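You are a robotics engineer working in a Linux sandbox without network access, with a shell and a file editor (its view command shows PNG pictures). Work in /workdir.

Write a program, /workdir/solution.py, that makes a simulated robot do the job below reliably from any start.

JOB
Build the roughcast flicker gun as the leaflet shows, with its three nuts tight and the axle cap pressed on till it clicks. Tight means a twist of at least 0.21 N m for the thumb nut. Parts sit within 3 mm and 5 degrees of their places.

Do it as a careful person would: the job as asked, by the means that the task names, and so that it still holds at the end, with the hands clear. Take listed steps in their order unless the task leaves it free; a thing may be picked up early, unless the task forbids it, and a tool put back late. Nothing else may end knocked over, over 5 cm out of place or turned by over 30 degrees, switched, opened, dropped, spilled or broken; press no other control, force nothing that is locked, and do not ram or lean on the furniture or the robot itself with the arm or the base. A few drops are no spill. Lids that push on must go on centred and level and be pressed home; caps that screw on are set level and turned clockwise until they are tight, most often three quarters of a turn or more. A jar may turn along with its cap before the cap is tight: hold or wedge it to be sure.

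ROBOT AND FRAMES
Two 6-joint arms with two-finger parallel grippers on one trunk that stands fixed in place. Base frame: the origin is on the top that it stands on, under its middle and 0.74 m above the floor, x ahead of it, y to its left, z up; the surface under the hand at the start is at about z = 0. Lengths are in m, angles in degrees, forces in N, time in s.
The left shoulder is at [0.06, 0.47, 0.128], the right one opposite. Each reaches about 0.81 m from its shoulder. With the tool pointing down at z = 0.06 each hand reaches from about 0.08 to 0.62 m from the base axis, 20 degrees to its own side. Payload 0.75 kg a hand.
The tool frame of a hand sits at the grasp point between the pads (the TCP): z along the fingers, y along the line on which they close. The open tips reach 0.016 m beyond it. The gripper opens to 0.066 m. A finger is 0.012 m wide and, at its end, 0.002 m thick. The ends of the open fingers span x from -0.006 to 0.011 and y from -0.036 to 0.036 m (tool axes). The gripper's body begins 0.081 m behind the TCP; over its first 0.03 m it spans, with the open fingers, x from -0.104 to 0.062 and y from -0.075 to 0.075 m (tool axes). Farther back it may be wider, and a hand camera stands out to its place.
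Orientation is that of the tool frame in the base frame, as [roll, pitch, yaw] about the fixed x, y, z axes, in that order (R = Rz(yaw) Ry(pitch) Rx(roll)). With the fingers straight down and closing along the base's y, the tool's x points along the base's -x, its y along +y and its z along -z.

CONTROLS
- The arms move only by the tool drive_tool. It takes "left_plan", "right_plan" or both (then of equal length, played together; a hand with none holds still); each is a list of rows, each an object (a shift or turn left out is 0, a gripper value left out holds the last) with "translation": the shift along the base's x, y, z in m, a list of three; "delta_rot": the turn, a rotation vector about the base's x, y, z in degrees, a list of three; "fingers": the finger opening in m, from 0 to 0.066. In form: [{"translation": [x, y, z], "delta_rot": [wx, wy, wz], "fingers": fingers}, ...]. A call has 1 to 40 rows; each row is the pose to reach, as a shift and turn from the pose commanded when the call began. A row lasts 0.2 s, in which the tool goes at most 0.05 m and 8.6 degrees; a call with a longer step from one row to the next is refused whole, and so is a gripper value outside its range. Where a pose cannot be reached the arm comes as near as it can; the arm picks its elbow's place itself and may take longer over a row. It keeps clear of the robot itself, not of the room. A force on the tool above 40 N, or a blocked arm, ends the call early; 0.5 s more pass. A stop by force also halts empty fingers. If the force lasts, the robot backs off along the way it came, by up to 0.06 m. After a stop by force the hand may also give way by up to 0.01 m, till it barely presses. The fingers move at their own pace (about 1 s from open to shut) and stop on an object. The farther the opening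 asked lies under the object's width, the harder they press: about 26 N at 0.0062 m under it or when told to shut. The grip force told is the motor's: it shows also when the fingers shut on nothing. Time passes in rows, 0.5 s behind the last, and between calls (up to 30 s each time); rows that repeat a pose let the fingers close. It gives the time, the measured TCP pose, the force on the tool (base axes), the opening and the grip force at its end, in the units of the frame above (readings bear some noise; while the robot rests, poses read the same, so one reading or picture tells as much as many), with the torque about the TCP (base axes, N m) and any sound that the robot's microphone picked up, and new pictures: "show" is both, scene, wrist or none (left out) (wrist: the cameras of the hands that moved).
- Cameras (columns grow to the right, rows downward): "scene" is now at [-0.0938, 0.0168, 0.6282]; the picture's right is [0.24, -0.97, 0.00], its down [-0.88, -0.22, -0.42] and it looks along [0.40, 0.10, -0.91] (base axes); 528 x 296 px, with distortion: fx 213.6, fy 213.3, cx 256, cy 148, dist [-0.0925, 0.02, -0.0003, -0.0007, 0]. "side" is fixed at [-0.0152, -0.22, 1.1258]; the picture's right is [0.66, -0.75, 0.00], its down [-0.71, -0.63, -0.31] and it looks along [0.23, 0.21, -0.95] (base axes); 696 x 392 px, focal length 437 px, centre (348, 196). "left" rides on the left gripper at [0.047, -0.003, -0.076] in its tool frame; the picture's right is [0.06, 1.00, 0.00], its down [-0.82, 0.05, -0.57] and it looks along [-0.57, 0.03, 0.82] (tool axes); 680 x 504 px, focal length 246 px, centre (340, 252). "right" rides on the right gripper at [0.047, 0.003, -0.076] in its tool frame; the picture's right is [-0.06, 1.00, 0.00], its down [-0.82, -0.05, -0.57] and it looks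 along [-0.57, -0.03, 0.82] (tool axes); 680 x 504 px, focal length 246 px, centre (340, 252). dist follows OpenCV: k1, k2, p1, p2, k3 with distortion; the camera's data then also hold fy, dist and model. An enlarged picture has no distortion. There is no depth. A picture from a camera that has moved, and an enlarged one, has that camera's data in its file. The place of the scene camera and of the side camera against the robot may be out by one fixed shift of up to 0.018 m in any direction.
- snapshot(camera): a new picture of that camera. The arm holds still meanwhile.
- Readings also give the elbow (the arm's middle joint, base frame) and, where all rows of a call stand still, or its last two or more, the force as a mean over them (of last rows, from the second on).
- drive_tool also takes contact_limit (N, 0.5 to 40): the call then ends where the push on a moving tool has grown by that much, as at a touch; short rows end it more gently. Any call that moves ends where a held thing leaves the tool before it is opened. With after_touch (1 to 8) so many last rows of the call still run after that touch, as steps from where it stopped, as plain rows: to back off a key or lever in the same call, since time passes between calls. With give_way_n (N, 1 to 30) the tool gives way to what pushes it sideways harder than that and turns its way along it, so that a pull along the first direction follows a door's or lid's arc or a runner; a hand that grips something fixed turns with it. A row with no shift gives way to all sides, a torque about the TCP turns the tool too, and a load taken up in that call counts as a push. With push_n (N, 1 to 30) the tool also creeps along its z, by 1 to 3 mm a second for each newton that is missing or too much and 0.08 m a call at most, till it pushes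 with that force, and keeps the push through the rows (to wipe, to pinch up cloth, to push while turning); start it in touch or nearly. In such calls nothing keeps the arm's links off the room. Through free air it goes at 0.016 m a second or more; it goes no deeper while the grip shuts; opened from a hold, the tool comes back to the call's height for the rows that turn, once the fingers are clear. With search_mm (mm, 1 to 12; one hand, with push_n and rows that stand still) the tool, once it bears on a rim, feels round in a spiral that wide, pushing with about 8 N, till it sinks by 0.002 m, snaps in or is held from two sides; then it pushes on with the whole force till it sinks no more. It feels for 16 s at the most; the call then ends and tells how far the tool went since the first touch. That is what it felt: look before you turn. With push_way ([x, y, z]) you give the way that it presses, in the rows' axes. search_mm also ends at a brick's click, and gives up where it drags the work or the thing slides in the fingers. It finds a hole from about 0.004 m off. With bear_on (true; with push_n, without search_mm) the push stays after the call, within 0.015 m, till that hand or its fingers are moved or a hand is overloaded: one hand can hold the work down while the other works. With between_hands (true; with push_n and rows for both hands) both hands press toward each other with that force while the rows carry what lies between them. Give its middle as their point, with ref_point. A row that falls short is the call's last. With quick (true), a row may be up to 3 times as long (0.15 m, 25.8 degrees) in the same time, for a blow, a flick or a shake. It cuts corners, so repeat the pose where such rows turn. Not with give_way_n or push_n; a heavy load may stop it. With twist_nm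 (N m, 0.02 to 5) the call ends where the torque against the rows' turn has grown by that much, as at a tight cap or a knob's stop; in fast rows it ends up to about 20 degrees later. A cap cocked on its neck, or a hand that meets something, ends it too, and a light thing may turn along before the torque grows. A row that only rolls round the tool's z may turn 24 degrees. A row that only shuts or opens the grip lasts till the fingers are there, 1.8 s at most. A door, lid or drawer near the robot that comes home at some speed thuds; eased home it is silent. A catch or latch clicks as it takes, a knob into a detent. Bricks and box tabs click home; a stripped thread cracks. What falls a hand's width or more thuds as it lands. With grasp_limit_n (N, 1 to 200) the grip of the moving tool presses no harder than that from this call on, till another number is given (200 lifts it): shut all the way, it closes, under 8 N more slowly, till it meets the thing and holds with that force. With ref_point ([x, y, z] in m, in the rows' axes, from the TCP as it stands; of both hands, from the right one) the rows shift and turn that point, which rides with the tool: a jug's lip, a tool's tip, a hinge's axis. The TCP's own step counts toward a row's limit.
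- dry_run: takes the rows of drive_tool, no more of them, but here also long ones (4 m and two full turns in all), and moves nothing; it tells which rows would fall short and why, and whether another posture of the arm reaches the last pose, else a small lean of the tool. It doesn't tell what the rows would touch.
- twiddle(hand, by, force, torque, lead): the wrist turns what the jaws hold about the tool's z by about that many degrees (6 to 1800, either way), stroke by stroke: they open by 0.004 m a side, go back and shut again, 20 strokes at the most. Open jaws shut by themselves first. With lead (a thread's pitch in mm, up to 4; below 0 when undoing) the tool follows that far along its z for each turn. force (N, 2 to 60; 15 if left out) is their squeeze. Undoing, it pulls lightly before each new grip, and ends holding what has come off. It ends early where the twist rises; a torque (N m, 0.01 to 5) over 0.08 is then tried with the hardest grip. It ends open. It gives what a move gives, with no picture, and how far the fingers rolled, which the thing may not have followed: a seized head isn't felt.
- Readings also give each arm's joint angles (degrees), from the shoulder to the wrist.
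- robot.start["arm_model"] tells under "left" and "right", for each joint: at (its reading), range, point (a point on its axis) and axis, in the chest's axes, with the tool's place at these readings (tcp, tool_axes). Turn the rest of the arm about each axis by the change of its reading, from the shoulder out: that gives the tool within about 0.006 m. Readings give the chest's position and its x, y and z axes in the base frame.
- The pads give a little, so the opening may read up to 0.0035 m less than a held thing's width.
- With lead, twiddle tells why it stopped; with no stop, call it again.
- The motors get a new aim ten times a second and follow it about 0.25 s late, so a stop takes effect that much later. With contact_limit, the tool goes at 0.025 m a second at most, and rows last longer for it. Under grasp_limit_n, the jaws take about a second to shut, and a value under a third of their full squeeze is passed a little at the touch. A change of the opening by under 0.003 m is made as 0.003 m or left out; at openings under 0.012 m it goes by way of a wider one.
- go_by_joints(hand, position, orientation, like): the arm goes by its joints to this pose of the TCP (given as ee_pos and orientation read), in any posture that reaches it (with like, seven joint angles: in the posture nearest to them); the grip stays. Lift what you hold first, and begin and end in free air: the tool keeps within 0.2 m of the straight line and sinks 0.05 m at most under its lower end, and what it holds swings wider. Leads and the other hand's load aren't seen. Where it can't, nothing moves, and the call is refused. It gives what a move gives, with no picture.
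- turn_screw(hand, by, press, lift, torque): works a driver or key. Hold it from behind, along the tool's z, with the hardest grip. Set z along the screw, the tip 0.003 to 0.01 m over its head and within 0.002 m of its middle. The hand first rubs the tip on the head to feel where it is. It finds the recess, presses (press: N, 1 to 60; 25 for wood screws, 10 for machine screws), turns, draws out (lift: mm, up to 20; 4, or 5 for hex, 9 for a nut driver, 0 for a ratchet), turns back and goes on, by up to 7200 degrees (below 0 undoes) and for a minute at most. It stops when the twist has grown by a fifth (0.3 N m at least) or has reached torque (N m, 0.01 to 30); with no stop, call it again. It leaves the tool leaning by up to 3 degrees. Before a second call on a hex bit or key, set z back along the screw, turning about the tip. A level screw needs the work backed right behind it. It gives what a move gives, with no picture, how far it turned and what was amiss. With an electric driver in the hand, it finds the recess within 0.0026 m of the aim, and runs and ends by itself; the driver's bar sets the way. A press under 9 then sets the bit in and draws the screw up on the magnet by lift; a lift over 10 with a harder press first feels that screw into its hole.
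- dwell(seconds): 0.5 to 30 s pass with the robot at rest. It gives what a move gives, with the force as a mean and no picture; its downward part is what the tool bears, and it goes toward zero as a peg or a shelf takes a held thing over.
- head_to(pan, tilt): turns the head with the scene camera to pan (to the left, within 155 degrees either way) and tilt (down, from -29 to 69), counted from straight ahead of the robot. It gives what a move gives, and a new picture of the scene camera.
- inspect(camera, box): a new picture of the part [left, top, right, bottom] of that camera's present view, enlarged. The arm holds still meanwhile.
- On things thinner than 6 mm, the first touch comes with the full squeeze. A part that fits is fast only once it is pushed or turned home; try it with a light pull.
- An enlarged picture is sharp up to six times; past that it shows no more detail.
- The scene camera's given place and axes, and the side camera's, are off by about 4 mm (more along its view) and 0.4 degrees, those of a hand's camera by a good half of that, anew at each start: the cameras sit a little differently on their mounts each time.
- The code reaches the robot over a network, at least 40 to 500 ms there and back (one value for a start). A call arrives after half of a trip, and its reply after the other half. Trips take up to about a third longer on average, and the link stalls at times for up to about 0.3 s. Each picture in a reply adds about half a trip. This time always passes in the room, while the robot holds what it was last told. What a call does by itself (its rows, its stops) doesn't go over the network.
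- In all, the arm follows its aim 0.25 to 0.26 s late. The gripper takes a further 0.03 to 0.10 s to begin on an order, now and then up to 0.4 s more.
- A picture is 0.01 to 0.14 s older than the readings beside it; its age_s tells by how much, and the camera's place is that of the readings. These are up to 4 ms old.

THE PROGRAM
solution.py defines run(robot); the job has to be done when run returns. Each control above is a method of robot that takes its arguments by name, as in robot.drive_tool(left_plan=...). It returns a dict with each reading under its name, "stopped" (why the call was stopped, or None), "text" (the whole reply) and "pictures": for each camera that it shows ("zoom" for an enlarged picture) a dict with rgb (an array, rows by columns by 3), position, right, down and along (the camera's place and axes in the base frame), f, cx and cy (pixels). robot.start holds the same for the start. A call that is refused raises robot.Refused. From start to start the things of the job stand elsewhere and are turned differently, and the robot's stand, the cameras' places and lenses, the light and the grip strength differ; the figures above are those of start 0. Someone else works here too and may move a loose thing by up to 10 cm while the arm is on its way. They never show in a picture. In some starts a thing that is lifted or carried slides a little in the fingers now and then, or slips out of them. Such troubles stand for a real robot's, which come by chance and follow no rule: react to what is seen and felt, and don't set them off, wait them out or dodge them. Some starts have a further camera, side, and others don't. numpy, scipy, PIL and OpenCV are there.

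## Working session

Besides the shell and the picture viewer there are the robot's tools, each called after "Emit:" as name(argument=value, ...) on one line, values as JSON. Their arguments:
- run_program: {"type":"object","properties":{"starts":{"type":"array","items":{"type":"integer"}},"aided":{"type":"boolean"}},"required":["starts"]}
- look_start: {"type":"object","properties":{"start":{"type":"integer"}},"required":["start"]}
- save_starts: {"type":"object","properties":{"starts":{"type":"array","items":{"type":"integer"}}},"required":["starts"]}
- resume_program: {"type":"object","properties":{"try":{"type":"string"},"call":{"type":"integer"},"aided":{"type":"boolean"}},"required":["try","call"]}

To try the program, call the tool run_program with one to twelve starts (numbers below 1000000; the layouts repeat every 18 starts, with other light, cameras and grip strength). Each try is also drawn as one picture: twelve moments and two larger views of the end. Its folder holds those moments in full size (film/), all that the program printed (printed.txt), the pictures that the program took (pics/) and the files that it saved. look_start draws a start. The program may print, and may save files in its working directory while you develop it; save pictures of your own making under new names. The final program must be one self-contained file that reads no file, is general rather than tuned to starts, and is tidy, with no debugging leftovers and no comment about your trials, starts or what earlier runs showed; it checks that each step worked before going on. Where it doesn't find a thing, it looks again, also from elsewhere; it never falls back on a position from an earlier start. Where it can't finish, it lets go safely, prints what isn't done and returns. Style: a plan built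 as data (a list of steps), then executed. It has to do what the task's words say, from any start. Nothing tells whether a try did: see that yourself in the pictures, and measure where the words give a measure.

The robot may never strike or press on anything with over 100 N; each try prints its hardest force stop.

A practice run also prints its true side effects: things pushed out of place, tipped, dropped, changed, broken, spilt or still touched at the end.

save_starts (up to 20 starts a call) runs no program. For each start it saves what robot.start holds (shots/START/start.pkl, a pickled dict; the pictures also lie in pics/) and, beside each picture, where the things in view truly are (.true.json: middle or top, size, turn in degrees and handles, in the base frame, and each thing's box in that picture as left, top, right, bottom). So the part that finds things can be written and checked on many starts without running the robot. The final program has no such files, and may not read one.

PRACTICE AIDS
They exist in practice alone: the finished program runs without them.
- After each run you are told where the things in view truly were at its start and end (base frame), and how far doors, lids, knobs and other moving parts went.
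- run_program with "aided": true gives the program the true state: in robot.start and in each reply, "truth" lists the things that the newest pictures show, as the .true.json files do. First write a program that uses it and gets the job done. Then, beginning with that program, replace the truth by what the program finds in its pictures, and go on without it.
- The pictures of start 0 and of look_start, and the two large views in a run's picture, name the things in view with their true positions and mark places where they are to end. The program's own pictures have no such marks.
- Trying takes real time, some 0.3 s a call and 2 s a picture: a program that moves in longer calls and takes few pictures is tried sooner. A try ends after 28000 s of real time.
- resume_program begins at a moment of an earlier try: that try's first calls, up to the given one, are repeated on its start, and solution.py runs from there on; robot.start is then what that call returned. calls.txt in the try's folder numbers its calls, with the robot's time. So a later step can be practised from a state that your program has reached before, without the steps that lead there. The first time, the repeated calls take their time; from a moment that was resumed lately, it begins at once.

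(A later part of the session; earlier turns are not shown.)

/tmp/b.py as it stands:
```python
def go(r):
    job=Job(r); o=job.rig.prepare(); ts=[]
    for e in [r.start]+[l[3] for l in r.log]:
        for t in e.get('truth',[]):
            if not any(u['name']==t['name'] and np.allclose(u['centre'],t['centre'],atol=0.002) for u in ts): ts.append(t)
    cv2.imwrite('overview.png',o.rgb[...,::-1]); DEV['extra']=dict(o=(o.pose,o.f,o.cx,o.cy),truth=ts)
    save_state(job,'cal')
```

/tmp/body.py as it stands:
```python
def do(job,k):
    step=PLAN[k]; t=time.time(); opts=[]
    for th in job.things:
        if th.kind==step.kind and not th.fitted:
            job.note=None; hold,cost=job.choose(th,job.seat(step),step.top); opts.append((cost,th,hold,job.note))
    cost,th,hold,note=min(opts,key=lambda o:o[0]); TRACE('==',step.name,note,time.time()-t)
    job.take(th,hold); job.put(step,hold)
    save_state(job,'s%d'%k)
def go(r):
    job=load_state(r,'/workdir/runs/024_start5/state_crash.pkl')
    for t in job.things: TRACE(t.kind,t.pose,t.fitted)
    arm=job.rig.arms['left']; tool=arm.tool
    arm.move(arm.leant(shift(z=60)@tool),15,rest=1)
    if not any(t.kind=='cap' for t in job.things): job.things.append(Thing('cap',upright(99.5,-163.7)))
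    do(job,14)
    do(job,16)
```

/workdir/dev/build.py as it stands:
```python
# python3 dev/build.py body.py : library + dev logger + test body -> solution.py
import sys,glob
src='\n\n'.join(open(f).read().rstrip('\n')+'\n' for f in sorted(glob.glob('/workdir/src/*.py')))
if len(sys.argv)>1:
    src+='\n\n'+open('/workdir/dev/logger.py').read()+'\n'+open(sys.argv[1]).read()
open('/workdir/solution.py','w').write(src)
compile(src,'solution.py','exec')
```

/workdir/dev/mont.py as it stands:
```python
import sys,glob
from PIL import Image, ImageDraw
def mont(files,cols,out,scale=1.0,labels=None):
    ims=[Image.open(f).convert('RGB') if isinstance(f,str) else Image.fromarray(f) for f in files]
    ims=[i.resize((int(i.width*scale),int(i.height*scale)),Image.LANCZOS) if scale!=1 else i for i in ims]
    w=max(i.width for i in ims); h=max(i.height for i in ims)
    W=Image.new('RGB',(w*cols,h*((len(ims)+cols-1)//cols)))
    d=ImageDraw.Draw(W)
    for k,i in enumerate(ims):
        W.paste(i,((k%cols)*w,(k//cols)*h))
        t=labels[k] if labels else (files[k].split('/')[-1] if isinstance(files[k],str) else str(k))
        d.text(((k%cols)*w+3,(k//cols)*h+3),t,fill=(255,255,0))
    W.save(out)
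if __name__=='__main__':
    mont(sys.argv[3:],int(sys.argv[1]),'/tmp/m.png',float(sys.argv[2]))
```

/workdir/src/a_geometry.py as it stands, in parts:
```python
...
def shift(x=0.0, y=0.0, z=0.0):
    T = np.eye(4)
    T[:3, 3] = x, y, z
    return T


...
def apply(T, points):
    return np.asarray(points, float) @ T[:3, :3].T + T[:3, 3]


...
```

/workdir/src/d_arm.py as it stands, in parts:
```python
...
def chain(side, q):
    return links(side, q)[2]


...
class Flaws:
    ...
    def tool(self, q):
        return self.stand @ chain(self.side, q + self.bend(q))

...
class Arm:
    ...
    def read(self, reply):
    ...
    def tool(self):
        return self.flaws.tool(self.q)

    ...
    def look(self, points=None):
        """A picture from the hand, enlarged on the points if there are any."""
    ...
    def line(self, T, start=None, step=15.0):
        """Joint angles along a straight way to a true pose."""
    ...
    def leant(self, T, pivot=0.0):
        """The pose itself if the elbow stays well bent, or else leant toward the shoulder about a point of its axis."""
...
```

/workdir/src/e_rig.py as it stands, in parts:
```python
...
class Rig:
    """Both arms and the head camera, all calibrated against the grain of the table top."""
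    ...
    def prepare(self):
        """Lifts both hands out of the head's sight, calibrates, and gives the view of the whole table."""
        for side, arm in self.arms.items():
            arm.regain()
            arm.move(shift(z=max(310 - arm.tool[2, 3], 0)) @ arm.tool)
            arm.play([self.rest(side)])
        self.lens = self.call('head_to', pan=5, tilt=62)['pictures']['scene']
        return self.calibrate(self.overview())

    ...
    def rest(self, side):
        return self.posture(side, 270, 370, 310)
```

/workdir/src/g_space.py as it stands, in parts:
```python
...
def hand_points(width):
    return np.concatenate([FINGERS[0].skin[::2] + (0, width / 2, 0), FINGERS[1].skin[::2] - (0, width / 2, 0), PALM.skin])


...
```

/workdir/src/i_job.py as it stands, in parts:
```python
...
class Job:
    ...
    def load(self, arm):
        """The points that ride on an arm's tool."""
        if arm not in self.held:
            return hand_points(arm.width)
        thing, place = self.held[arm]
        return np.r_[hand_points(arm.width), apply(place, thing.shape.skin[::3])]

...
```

Emit:
run_program(starts=[18,19,20,21,22,23,24,25,26], aided=true)

```text
start 18: the program ran to its end; ended at 4 s after 4 calls; force stops 0; side effects: none; picture: runs/026_start18/film.png
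truly, at the start (base frame, m): flicker gun frame middle [0.3, 0.055, 0.085], turned -80.0 degrees; square shaft middle [0.265, 0.46, 0.092], turned -90.0 degrees; spring comb wheel middle [0.014, 0.123, 0.009], turned -3.0 degrees; nylon spacer middle [0.026, -0.197, 0.006], turned 177.0 degrees; spring comb wheel middle [0.18, 0.32, 0.009], turned -14.0 degrees; nylon spacer middle [0.353, -0.371, 0.006], turned 126.0 degrees; spring comb wheel middle [0.115, -0.074, 0.009], turned 174.0 degrees; nylon spacer middle [0.609, -0.384, 0.006], turned 81.0 degrees; spring comb wheel middle [0.219, -0.25, 0.009], turned -98.0 degrees; flicker bar middle [0.33, 0.46, 0.07], turned -90.0 degrees; wooden carrying handle middle [0.378, 0.436, 0.07], turned 104.0 degrees; curved hood middle [0.379, -0.23, 0.056], turned -90.0 degrees; upper side plate middle [0.38, 0.294, 0.013], turned -94.0 degrees; crank middle [0.439, 0.008, 0.025], turned -86.0 degrees; thumb nut middle [0.146, 0.095, 0.007], turned 65.0 degrees; thumb nut middle [0.236, -0.146, 0.007], turned -145.0 degrees
truly, at the end (base frame, m): flicker gun frame middle [0.3, 0.055, 0.085], turned -80.0 degrees; square shaft middle [0.265, 0.46, 0.092], turned -90.0 degrees; spring comb wheel middle [0.014, 0.123, 0.009], turned -3.0 degrees; nylon spacer middle [0.026, -0.197, 0.006], turned 177.0 degrees; spring comb wheel middle [0.18, 0.32, 0.009], turned -14.0 degrees; nylon spacer middle [0.353, -0.371, 0.006], turned 126.0 degrees; spring comb wheel middle [0.115, -0.074, 0.009], turned 174.0 degrees; nylon spacer middle [0.609, -0.384, 0.006], turned 81.0 degrees; spring comb wheel middle [0.219, -0.25, 0.009], turned -98.0 degrees; flicker bar middle [0.33, 0.46, 0.07], turned -90.0 degrees; wooden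 carrying handle middle [0.378, 0.436, 0.07], turned 104.0 degrees; curved hood middle [0.379, -0.23, 0.056], turned -90.0 degrees; upper side plate middle [0.38, 0.294, 0.013], turned -94.0 degrees; crank middle [0.439, 0.008, 0.025], turned -86.0 degrees; thumb nut middle [0.146, 0.095, 0.007], turned 65.0 degrees; thumb nut middle [0.236, -0.146, 0.007], turned -145.0 degrees
Trouble('the right arm cannot reach a pose')
wall 1 cpu 1 calls 4

start 19: the program ran to its end; ended at 5 s after 4 calls; force stops 0; side effects: none; picture: runs/026_start19/film.png
truly, at the start (base frame, m): flicker gun frame middle [0.363, 0.04, 0.085], turned -88.0 degrees; square shaft middle [0.315, 0.46, 0.092], turned -90.0 degrees; spring comb wheel middle [0.258, 0.217, 0.009], turned -96.0 degrees; nylon spacer middle [0.124, -0.203, 0.006], turned 155.0 degrees; spring comb wheel middle [0.246, 0.35, 0.009], turned 165.0 degrees; nylon spacer middle [0.429, -0.234, 0.006], turned 82.0 degrees; spring comb wheel middle [0.185, -0.096, 0.009], turned -103.0 degrees; nylon spacer middle [0.39, -0.335, 0.006], turned -120.0 degrees; spring comb wheel middle [0.257, -0.243, 0.009], turned 72.0 degrees; flicker bar middle [0.38, 0.46, 0.07], turned -90.0 degrees; wooden carrying handle middle [0.356, 0.526, 0.056], turned 104.0 degrees; curved hood middle [0.543, -0.376, 0.056], turned -94.0 degrees; upper side plate middle [0.423, 0.304, 0.013], turned -90.0 degrees; crank middle [0.489, 0.078, 0.025], turned -93.0 degrees; thumb nut middle [0.151, 0.197, 0.007], turned -74.0 degrees; thumb nut middle [0.221, 0.07, 0.007], turned 148.0 degrees
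truly, at the end (base frame, m): flicker gun frame middle [0.363, 0.04, 0.085], turned -88.0 degrees; square shaft middle [0.315, 0.46, 0.092], turned -90.0 degrees; spring comb wheel middle [0.258, 0.217, 0.009], turned -96.0 degrees; nylon spacer middle [0.124, -0.203, 0.006], turned 155.0 degrees; spring comb wheel middle [0.246, 0.35, 0.009], turned 165.0 degrees; nylon spacer middle [0.429, -0.234, 0.006], turned 82.0 degrees; spring comb wheel middle [0.185, -0.096, 0.009], turned -103.0 degrees; nylon spacer middle [0.39, -0.335, 0.006], turned -120.0 degrees; spring comb wheel middle [0.257, -0.243, 0.009], turned 72.0 degrees; flicker bar middle [0.38, 0.46, 0.07], turned -90.0 degrees; wooden carrying handle middle [0.356, 0.526, 0.056], turned 104.0 degrees; curved hood middle [0.543, -0.376, 0.056], turned -94.0 degrees; upper side plate middle [0.423, 0.304, 0.013], turned -90.0 degrees; crank middle [0.489, 0.078, 0.025], turned -93.0 degrees; thumb nut middle [0.151, 0.197, 0.007], turned -74.0 degrees; thumb nut middle [0.221, 0.07, 0.007], turned 148.0 degrees
Trouble('the right arm cannot reach a pose')
wall 1 cpu 1 calls 4

start 20: the program ran to its end; ended at 5 s after 4 calls; force stops 0; side effects: none; picture: runs/026_start20/film.png
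truly, at the start (base frame, m): flicker gun frame middle [0.342, 0.035, 0.085], turned -88.0 degrees; square shaft middle [0.315, 0.46, 0.092], turned -90.0 degrees; spring comb wheel middle [0.318, 0.218, 0.009], turned -99.0 degrees; nylon spacer middle [0.101, -0.015, 0.006], turned 160.0 degrees; spring comb wheel middle [0.184, 0.29, 0.009], turned -104.0 degrees; nylon spacer middle [0.072, -0.26, 0.006], turned 67.0 degrees; spring comb wheel middle [0.244, -0.142, 0.009], turned -93.0 degrees; nylon spacer middle [0.47, -0.435, 0.006], turned -68.0 degrees; spring comb wheel middle [0.268, -0.323, 0.009], turned -88.0 degrees; flicker bar middle [0.38, 0.46, 0.07], turned -90.0 degrees; wooden carrying handle middle [0.427, 0.54, 0.056], turned -144.0 degrees; curved hood middle [0.423, -0.281, 0.056], turned -84.0 degrees; upper side plate middle [0.558, 0.365, 0.013], turned -105.0 degrees; crank middle [0.481, 0.072, 0.025], turned -83.0 degrees; thumb nut middle [0.112, 0.144, 0.007], turned 163.0 degrees; thumb nut middle [0.12, 0.085, 0.007], turned 92.0 degrees
truly, at the end (base frame, m): flicker gun frame middle [0.342, 0.035, 0.085], turned -88.0 degrees; square shaft middle [0.315, 0.46, 0.092], turned -90.0 degrees; spring comb wheel middle [0.318, 0.218, 0.009], turned -99.0 degrees; nylon spacer middle [0.101, -0.015, 0.006], turned 160.0 degrees; spring comb wheel middle [0.184, 0.29, 0.009], turned -104.0 degrees; nylon spacer middle [0.072, -0.26, 0.006], turned 67.0 degrees; spring comb wheel middle [0.244, -0.142, 0.009], turned -93.0 degrees; nylon spacer middle [0.47, -0.435, 0.006], turned -68.0 degrees; spring comb wheel middle [0.268, -0.323, 0.009], turned -88.0 degrees; flicker bar middle [0.38, 0.46, 0.07], turned -90.0 degrees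; wooden carrying handle middle [0.427, 0.54, 0.056], turned -144.0 degrees; curved hood middle [0.423, -0.281, 0.056], turned -84.0 degrees; upper side plate middle [0.558, 0.365, 0.013], turned -105.0 degrees; crank middle [0.481, 0.072, 0.025], turned -83.0 degrees; thumb nut middle [0.112, 0.144, 0.007], turned 163.0 degrees; thumb nut middle [0.12, 0.085, 0.007], turned 92.0 degrees
Trouble('the right arm cannot reach a pose')
wall 1 cpu 0 calls 4

start 21: the program ran to its end; ended at 5 s after 4 calls; force stops 0; side effects: none; picture: runs/026_start21/film.png
truly, at the start (base frame, m): flicker gun frame middle [0.342, 0.025, 0.085], turned -85.0 degrees; square shaft middle [0.315, 0.46, 0.092], turned -90.0 degrees; spring comb wheel middle [0.258, 0.214, 0.009], turned -94.0 degrees; nylon spacer middle [0.131, -0.364, 0.006], turned -49.0 degrees; spring comb wheel middle [0.226, 0.354, 0.009], turned -82.0 degrees; nylon spacer middle [0.291, -0.444, 0.006], turned -7.0 degrees; spring comb wheel middle [0.157, -0.123, 0.009], turned -13.0 degrees; nylon spacer middle [0.569, -0.319, 0.006], turned -82.0 degrees; spring comb wheel middle [0.174, -0.258, 0.009], turned 95.0 degrees; flicker bar middle [0.38, 0.46, 0.07], turned -90.0 degrees; wooden carrying handle middle [0.373, 0.503, 0.056], turned -58.0 degrees; curved hood middle [0.398, -0.268, 0.056], turned 76.0 degrees; upper side plate middle [0.439, 0.29, 0.013], turned -90.0 degrees; crank middle [0.492, 0.026, 0.025], turned -98.0 degrees; thumb nut middle [0.173, 0.082, 0.007], turned -8.0 degrees; thumb nut middle [0.163, 0.176, 0.007], turned 97.0 degrees
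truly, at the end (base frame, m): flicker gun frame middle [0.342, 0.025, 0.085], turned -85.0 degrees; square shaft middle [0.315, 0.46, 0.092], turned -90.0 degrees; spring comb wheel middle [0.258, 0.214, 0.009], turned -94.0 degrees; nylon spacer middle [0.131, -0.364, 0.006], turned -49.0 degrees; spring comb wheel middle [0.226, 0.354, 0.009], turned -82.0 degrees; nylon spacer middle [0.291, -0.444, 0.006], turned -7.0 degrees; spring comb wheel middle [0.157, -0.123, 0.009], turned -13.0 degrees; nylon spacer middle [0.569, -0.319, 0.006], turned -82.0 degrees; spring comb wheel middle [0.174, -0.258, 0.009], turned 95.0 degrees; flicker bar middle [0.38, 0.46, 0.07], turned -90.0 degrees; wooden carrying handle middle [0.373, 0.503, 0.056], turned -58.0 degrees; curved hood middle [0.398, -0.268, 0.056], turned 76.0 degrees; upper side plate middle [0.439, 0.29, 0.013], turned -90.0 degrees; crank middle [0.492, 0.026, 0.025], turned -98.0 degrees; thumb nut middle [0.173, 0.082, 0.007], turned -8.0 degrees; thumb nut middle [0.163, 0.176, 0.007], turned 97.0 degrees
Trouble('the right arm cannot reach a pose')
wall 1 cpu 1 calls 4

start 22: the program ran to its end; ended at 5 s after 4 calls; force stops 0; side effects: none; picture: runs/026_start22/film.png
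truly, at the start (base frame, m): flicker gun frame middle [0.343, 0.041, 0.085], turned -93.0 degrees; square shaft middle [0.315, 0.46, 0.092], turned -90.0 degrees; spring comb wheel middle [0.265, 0.22, 0.009], turned -90.0 degrees; nylon spacer middle [0.284, -0.311, 0.006], turned -5.0 degrees; spring comb wheel middle [0.204, 0.359, 0.009], turned -31.0 degrees; nylon spacer middle [0.429, -0.371, 0.006], turned 31.0 degrees; spring comb wheel middle [0.245, -0.151, 0.009], turned -87.0 degrees; nylon spacer middle [0.603, -0.287, 0.006], turned -96.0 degrees; spring comb wheel middle [0.172, -0.273, 0.009], turned 86.0 degrees; flicker bar middle [0.38, 0.46, 0.07], turned -90.0 degrees; wooden carrying handle middle [0.573, 0.292, 0.056], turned 170.0 degrees; curved hood middle [0.425, -0.237, 0.056], turned -86.0 degrees; upper side plate middle [0.439, 0.29, 0.013], turned -90.0 degrees; crank middle [0.485, -0.055, 0.025], turned -95.0 degrees; thumb nut middle [0.176, 0.094, 0.007], turned 0.0 degrees; thumb nut middle [0.155, 0.037, 0.007], turned -144.0 degrees
truly, at the end (base frame, m): flicker gun frame middle [0.343, 0.041, 0.085], turned -93.0 degrees; square shaft middle [0.315, 0.46, 0.092], turned -90.0 degrees; spring comb wheel middle [0.265, 0.22, 0.009], turned -90.0 degrees; nylon spacer middle [0.284, -0.311, 0.006], turned -5.0 degrees; spring comb wheel middle [0.204, 0.359, 0.009], turned -31.0 degrees; nylon spacer middle [0.429, -0.371, 0.006], turned 31.0 degrees; spring comb wheel middle [0.245, -0.151, 0.009], turned -87.0 degrees; nylon spacer middle [0.603, -0.287, 0.006], turned -96.0 degrees; spring comb wheel middle [0.172, -0.273, 0.009], turned 86.0 degrees; flicker bar middle [0.38, 0.46, 0.07], turned -90.0 degrees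; wooden carrying handle middle [0.573, 0.292, 0.056], turned 170.0 degrees; curved hood middle [0.425, -0.237, 0.056], turned -86.0 degrees; upper side plate middle [0.439, 0.29, 0.013], turned -90.0 degrees; crank middle [0.485, -0.055, 0.025], turned -95.0 degrees; thumb nut middle [0.176, 0.094, 0.007], turned 0.0 degrees; thumb nut middle [0.155, 0.037, 0.007], turned -144.0 degrees
Trouble('the right arm cannot reach a pose')
wall 1 cpu 0 calls 4

start 23: the program ran to its end; ended at 94 s after 66 calls; force stops 0; side effects: none; picture: runs/026_start23/film.png
truly, at the start (base frame, m): flicker gun frame middle [0.357, 0.043, 0.085], turned -85.0 degrees; square shaft middle [0.315, 0.46, 0.092], turned -90.0 degrees; spring comb wheel middle [0.226, 0.229, 0.009], turned -88.0 degrees; nylon spacer middle [0.342, -0.471, 0.006], turned -41.0 degrees; spring comb wheel middle [0.097, 0.266, 0.009], turned -1.0 degrees; nylon spacer middle [0.08, -0.261, 0.006], turned -97.0 degrees; spring comb wheel middle [0.238, -0.145, 0.009], turned -99.0 degrees; nylon spacer middle [0.424, -0.358, 0.006], turned 70.0 degrees; spring comb wheel middle [0.264, -0.286, 0.009], turned -91.0 degrees; flicker bar middle [0.38, 0.46, 0.07], turned -90.0 degrees; wooden carrying handle middle [0.301, 0.353, 0.056], turned -158.0 degrees; curved hood middle [0.412, -0.161, 0.056], turned -89.0 degrees; upper side plate middle [0.428, 0.277, 0.013], turned -90.0 degrees; crank middle [0.498, 0.023, 0.025], turned -88.0 degrees; thumb nut middle [0.137, 0.169, 0.007], turned -35.0 degrees; thumb nut middle [0.194, 0.05, 0.007], turned -61.0 degrees
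truly, at the end (base frame, m): flicker gun frame middle [0.357, 0.043, 0.085], turned -85.0 degrees; square shaft middle [0.315, 0.46, 0.092], turned -90.0 degrees; spring comb wheel middle [0.226, 0.229, 0.009], turned -88.0 degrees; nylon spacer middle [0.342, -0.471, 0.006], turned -41.0 degrees; spring comb wheel middle [0.097, 0.266, 0.009], turned -1.0 degrees; nylon spacer middle [0.08, -0.261, 0.006], turned -97.0 degrees; spring comb wheel middle [0.238, -0.145, 0.009], turned -99.0 degrees; nylon spacer middle [0.424, -0.358, 0.006], turned 70.0 degrees; spring comb wheel middle [0.264, -0.286, 0.009], turned -91.0 degrees; flicker bar middle [0.38, 0.46, 0.07], turned -90.0 degrees; wooden carrying handle middle [0.301, 0.353, 0.056], turned -158.0 degrees; curved hood middle [0.412, -0.161, 0.056], turned -89.0 degrees; upper side plate middle [0.428, 0.277, 0.013], turned -90.0 degrees; crank middle [0.498, 0.023, 0.025], turned -88.0 degrees; thumb nut middle [0.137, 0.169, 0.007], turned -35.0 degrees; thumb nut middle [0.194, 0.05, 0.007], turned -61.0 degrees
wall 42 cpu 11 calls 66

start 24: the program ran to its end; ended at 4 s after 4 calls; force stops 0; side effects: none; picture: runs/026_start24/film.png
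truly, at the start (base frame, m): flicker gun frame middle [0.335, 0.044, 0.085], turned -82.0 degrees; square shaft middle [0.315, 0.46, 0.092], turned -90.0 degrees; spring comb wheel middle [0.213, 0.225, 0.009], turned -88.0 degrees; nylon spacer middle [0.181, -0.328, 0.006], turned -60.0 degrees; spring comb wheel middle [0.217, 0.382, 0.009], turned -160.0 degrees; nylon spacer middle [0.397, -0.383, 0.006], turned -135.0 degrees; spring comb wheel middle [0.086, -0.111, 0.009], turned -4.0 degrees; nylon spacer middle [0.156, -0.222, 0.006], turned -100.0 degrees; spring comb wheel middle [0.589, -0.323, 0.009], turned 98.0 degrees; flicker bar middle [0.38, 0.46, 0.07], turned -90.0 degrees; wooden carrying handle middle [0.259, 0.511, 0.056], turned 160.0 degrees; curved hood middle [0.357, -0.211, 0.056], turned 179.0 degrees; upper side plate middle [0.439, 0.291, 0.013], turned -90.0 degrees; crank middle [0.496, 0.0, 0.025], turned -85.0 degrees; thumb nut middle [0.077, 0.022, 0.007], turned 4.0 degrees; thumb nut middle [0.19, 0.082, 0.007], turned 126.0 degrees
truly, at the end (base frame, m): flicker gun frame middle [0.335, 0.044, 0.085], turned -82.0 degrees; square shaft middle [0.315, 0.46, 0.092], turned -90.0 degrees; spring comb wheel middle [0.213, 0.225, 0.009], turned -88.0 degrees; nylon spacer middle [0.181, -0.328, 0.006], turned -60.0 degrees; spring comb wheel middle [0.217, 0.382, 0.009], turned -160.0 degrees; nylon spacer middle [0.397, -0.383, 0.006], turned -135.0 degrees; spring comb wheel middle [0.086, -0.111, 0.009], turned -4.0 degrees; nylon spacer middle [0.156, -0.222, 0.006], turned -100.0 degrees; spring comb wheel middle [0.589, -0.323, 0.009], turned 98.0 degrees; flicker bar middle [0.38, 0.46, 0.07], turned -90.0 degrees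; wooden carrying handle middle [0.259, 0.511, 0.056], turned 160.0 degrees; curved hood middle [0.357, -0.211, 0.056], turned 179.0 degrees; upper side plate middle [0.439, 0.291, 0.013], turned -90.0 degrees; crank middle [0.496, 0.0, 0.025], turned -85.0 degrees; thumb nut middle [0.077, 0.022, 0.007], turned 4.0 degrees; thumb nut middle [0.19, 0.082, 0.007], turned 126.0 degrees
Trouble('the right arm cannot reach a pose')
wall 1 cpu 1 calls 4

start 25: the program ran to its end; ended at 105 s after 66 calls; force stops 0; side effects: none; picture: runs/026_start25/film.png
truly, at the start (base frame, m): flicker gun frame middle [0.277, 0.042, 0.085], turned -93.0 degrees; square shaft middle [0.265, 0.46, 0.092], turned -90.0 degrees; spring comb wheel middle [0.209, 0.224, 0.009], turned -86.0 degrees; nylon spacer middle [0.091, -0.14, 0.006], turned -39.0 degrees; spring comb wheel middle [0.191, 0.351, 0.009], turned -171.0 degrees; nylon spacer middle [0.277, -0.383, 0.006], turned 128.0 degrees; spring comb wheel middle [0.215, -0.14, 0.009], turned -90.0 degrees; nylon spacer middle [0.378, -0.488, 0.006], turned 69.0 degrees; spring comb wheel middle [0.176, -0.273, 0.009], turned 169.0 degrees; flicker bar middle [0.33, 0.46, 0.07], turned -90.0 degrees; wooden carrying handle middle [0.193, 0.442, 0.056], turned -49.0 degrees; curved hood middle [0.365, -0.222, 0.056], turned -91.0 degrees; upper side plate middle [0.383, 0.278, 0.013], turned -92.0 degrees; crank middle [0.438, 0.01, 0.025], turned -93.0 degrees; thumb nut middle [0.109, -0.026, 0.007], turned 151.0 degrees; thumb nut middle [0.011, -0.11, 0.007], turned 110.0 degrees
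truly, at the end (base frame, m): flicker gun frame middle [0.277, 0.042, 0.085], turned -93.0 degrees; square shaft middle [0.265, 0.46, 0.092], turned -90.0 degrees; spring comb wheel middle [0.209, 0.224, 0.009], turned -86.0 degrees; nylon spacer middle [0.091, -0.14, 0.006], turned -39.0 degrees; spring comb wheel middle [0.191, 0.351, 0.009], turned -171.0 degrees; nylon spacer middle [0.277, -0.383, 0.006], turned 128.0 degrees; spring comb wheel middle [0.215, -0.14, 0.009], turned -90.0 degrees; nylon spacer middle [0.378, -0.488, 0.006], turned 69.0 degrees; spring comb wheel middle [0.176, -0.273, 0.009], turned 169.0 degrees; flicker bar middle [0.33, 0.46, 0.07], turned -90.0 degrees; wooden carrying handle middle [0.193, 0.442, 0.056], turned -49.0 degrees; curved hood middle [0.365, -0.222, 0.056], turned -91.0 degrees; upper side plate middle [0.383, 0.278, 0.013], turned -92.0 degrees; crank middle [0.438, 0.01, 0.025], turned -93.0 degrees; thumb nut middle [0.109, -0.026, 0.007], turned 151.0 degrees; thumb nut middle [0.011, -0.11, 0.007], turned 110.0 degrees
wall 43 cpu 9 calls 66

start 26: the program ran to its end; ended at 4 s after 4 calls; force stops 0; side effects: none; picture: runs/026_start26/film.png
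truly, at the start (base frame, m): flicker gun frame middle [0.36, 0.033, 0.085], turned -93.0 degrees; square shaft middle [0.315, 0.46, 0.092], turned -90.0 degrees; spring comb wheel middle [0.228, 0.222, 0.009], turned -77.0 degrees; nylon spacer middle [0.208, -0.239, 0.006], turned -77.0 degrees; spring comb wheel middle [0.08, 0.317, 0.009], turned -158.0 degrees; nylon spacer middle [0.103, -0.358, 0.006], turned 162.0 degrees; spring comb wheel middle [0.273, -0.141, 0.009], turned -86.0 degrees; nylon spacer middle [0.302, -0.295, 0.006], turned -91.0 degrees; spring comb wheel middle [0.094, -0.245, 0.009], turned -168.0 degrees; flicker bar middle [0.38, 0.46, 0.07], turned -90.0 degrees; wooden carrying handle middle [0.304, 0.551, 0.056], turned -102.0 degrees; curved hood middle [0.432, -0.204, 0.056], turned -88.0 degrees; upper side plate middle [0.429, 0.289, 0.013], turned -88.0 degrees; crank middle [0.498, 0.06, 0.025], turned -92.0 degrees; thumb nut middle [0.082, -0.115, 0.007], turned -46.0 degrees; thumb nut middle [0.122, 0.059, 0.007], turned 115.0 degrees
truly, at the end (base frame, m): flicker gun frame middle [0.36, 0.033, 0.085], turned -93.0 degrees; square shaft middle [0.315, 0.46, 0.092], turned -90.0 degrees; spring comb wheel middle [0.228, 0.222, 0.009], turned -77.0 degrees; nylon spacer middle [0.208, -0.239, 0.006], turned -77.0 degrees; spring comb wheel middle [0.08, 0.317, 0.009], turned -158.0 degrees; nylon spacer middle [0.103, -0.358, 0.006], turned 162.0 degrees; spring comb wheel middle [0.273, -0.141, 0.009], turned -86.0 degrees; nylon spacer middle [0.302, -0.295, 0.006], turned -91.0 degrees; spring comb wheel middle [0.094, -0.245, 0.009], turned -168.0 degrees; flicker bar middle [0.38, 0.46, 0.07], turned -90.0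 degrees; wooden carrying handle middle [0.304, 0.551, 0.056], turned -102.0 degrees; curved hood middle [0.432, -0.204, 0.056], turned -88.0 degrees; upper side plate middle [0.429, 0.289, 0.013], turned -88.0 degrees; crank middle [0.498, 0.06, 0.025], turned -92.0 degrees; thumb nut middle [0.082, -0.115, 0.007], turned -46.0 degrees; thumb nut middle [0.122, 0.059, 0.007], turned 115.0 degrees
Trouble('the right arm cannot reach a pose')
wall 1 cpu 0 calls 4
```

```bash
cd /workdir && sed -i 's|arm.move(shift(z=max(310 - arm.tool\[2, 3\], 0)) @ arm.tool)|arm.move(arm.leant(shift(z=max(300 - arm.tool[2, 3], 0)) @ arm.tool))|' src/e_rig.py && cat > /tmp/t2.py <<'E'
exec(open('/workdir/dev/look.py').read())
class R: pass
for s in range(18):
    r=R(); r.start=pickle.load(open('/workdir/shots/%d/start.pkl'%s,'rb')); rig=Rig(r); o=[]
    for side,arm in rig.arms.items():
        q=arm.line(arm.leant(shift(z=max(300 - arm.tool[2, 3], 0)) @ arm.tool))
        low=min(apply(chain(side,q[-1]+(rig.rest(side)-q[-1])*k),hand_points(66))[:,2].min() for k in np.linspace(0,1,20))
        o.append((np.isnan(q).any(),round(low)))
    print(s,o,end='; ')
E
python3 /tmp/t2.py; python3 dev/build.py /tmp/b.py
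```

```text
0 [(np.False_, 282), (np.False_, 278)]; 1 [(np.False_, 282), (np.False_, 282)]; 2 [(np.False_, 292), (np.False_, 276)]; 3 [(np.False_, 282), (np.False_, 281)]; 4 [(np.False_, 292), (np.False_, 279)]; 5 [(np.False_, 282), (np.False_, 282)]; 6 [(np.False_, 282), (np.False_, 277)]; 7 [(np.False_, 292), (np.False_, 282)]; 8 [(np.False_, 292), (np.False_, 277)]; 9 [(np.False_, 285), (np.False_, 282)]; 10 [(np.False_, 292), (np.False_, 277)]; 11 [(np.False_, 282), (np.False_, 275)]; 12 [(np.False_, 292), (np.False_, 282)]; 13 [(np.False_, 282), (np.False_, 276)]; 14 [(np.False_, 282), (np.False_, 282)]; 15 [(np.False_, 282), (np.False_, 283)]; 16 [(np.False_, 282), (np.False_, 282)]; 17 [(np.False_, 282), (np.False_, 282)]; 
```

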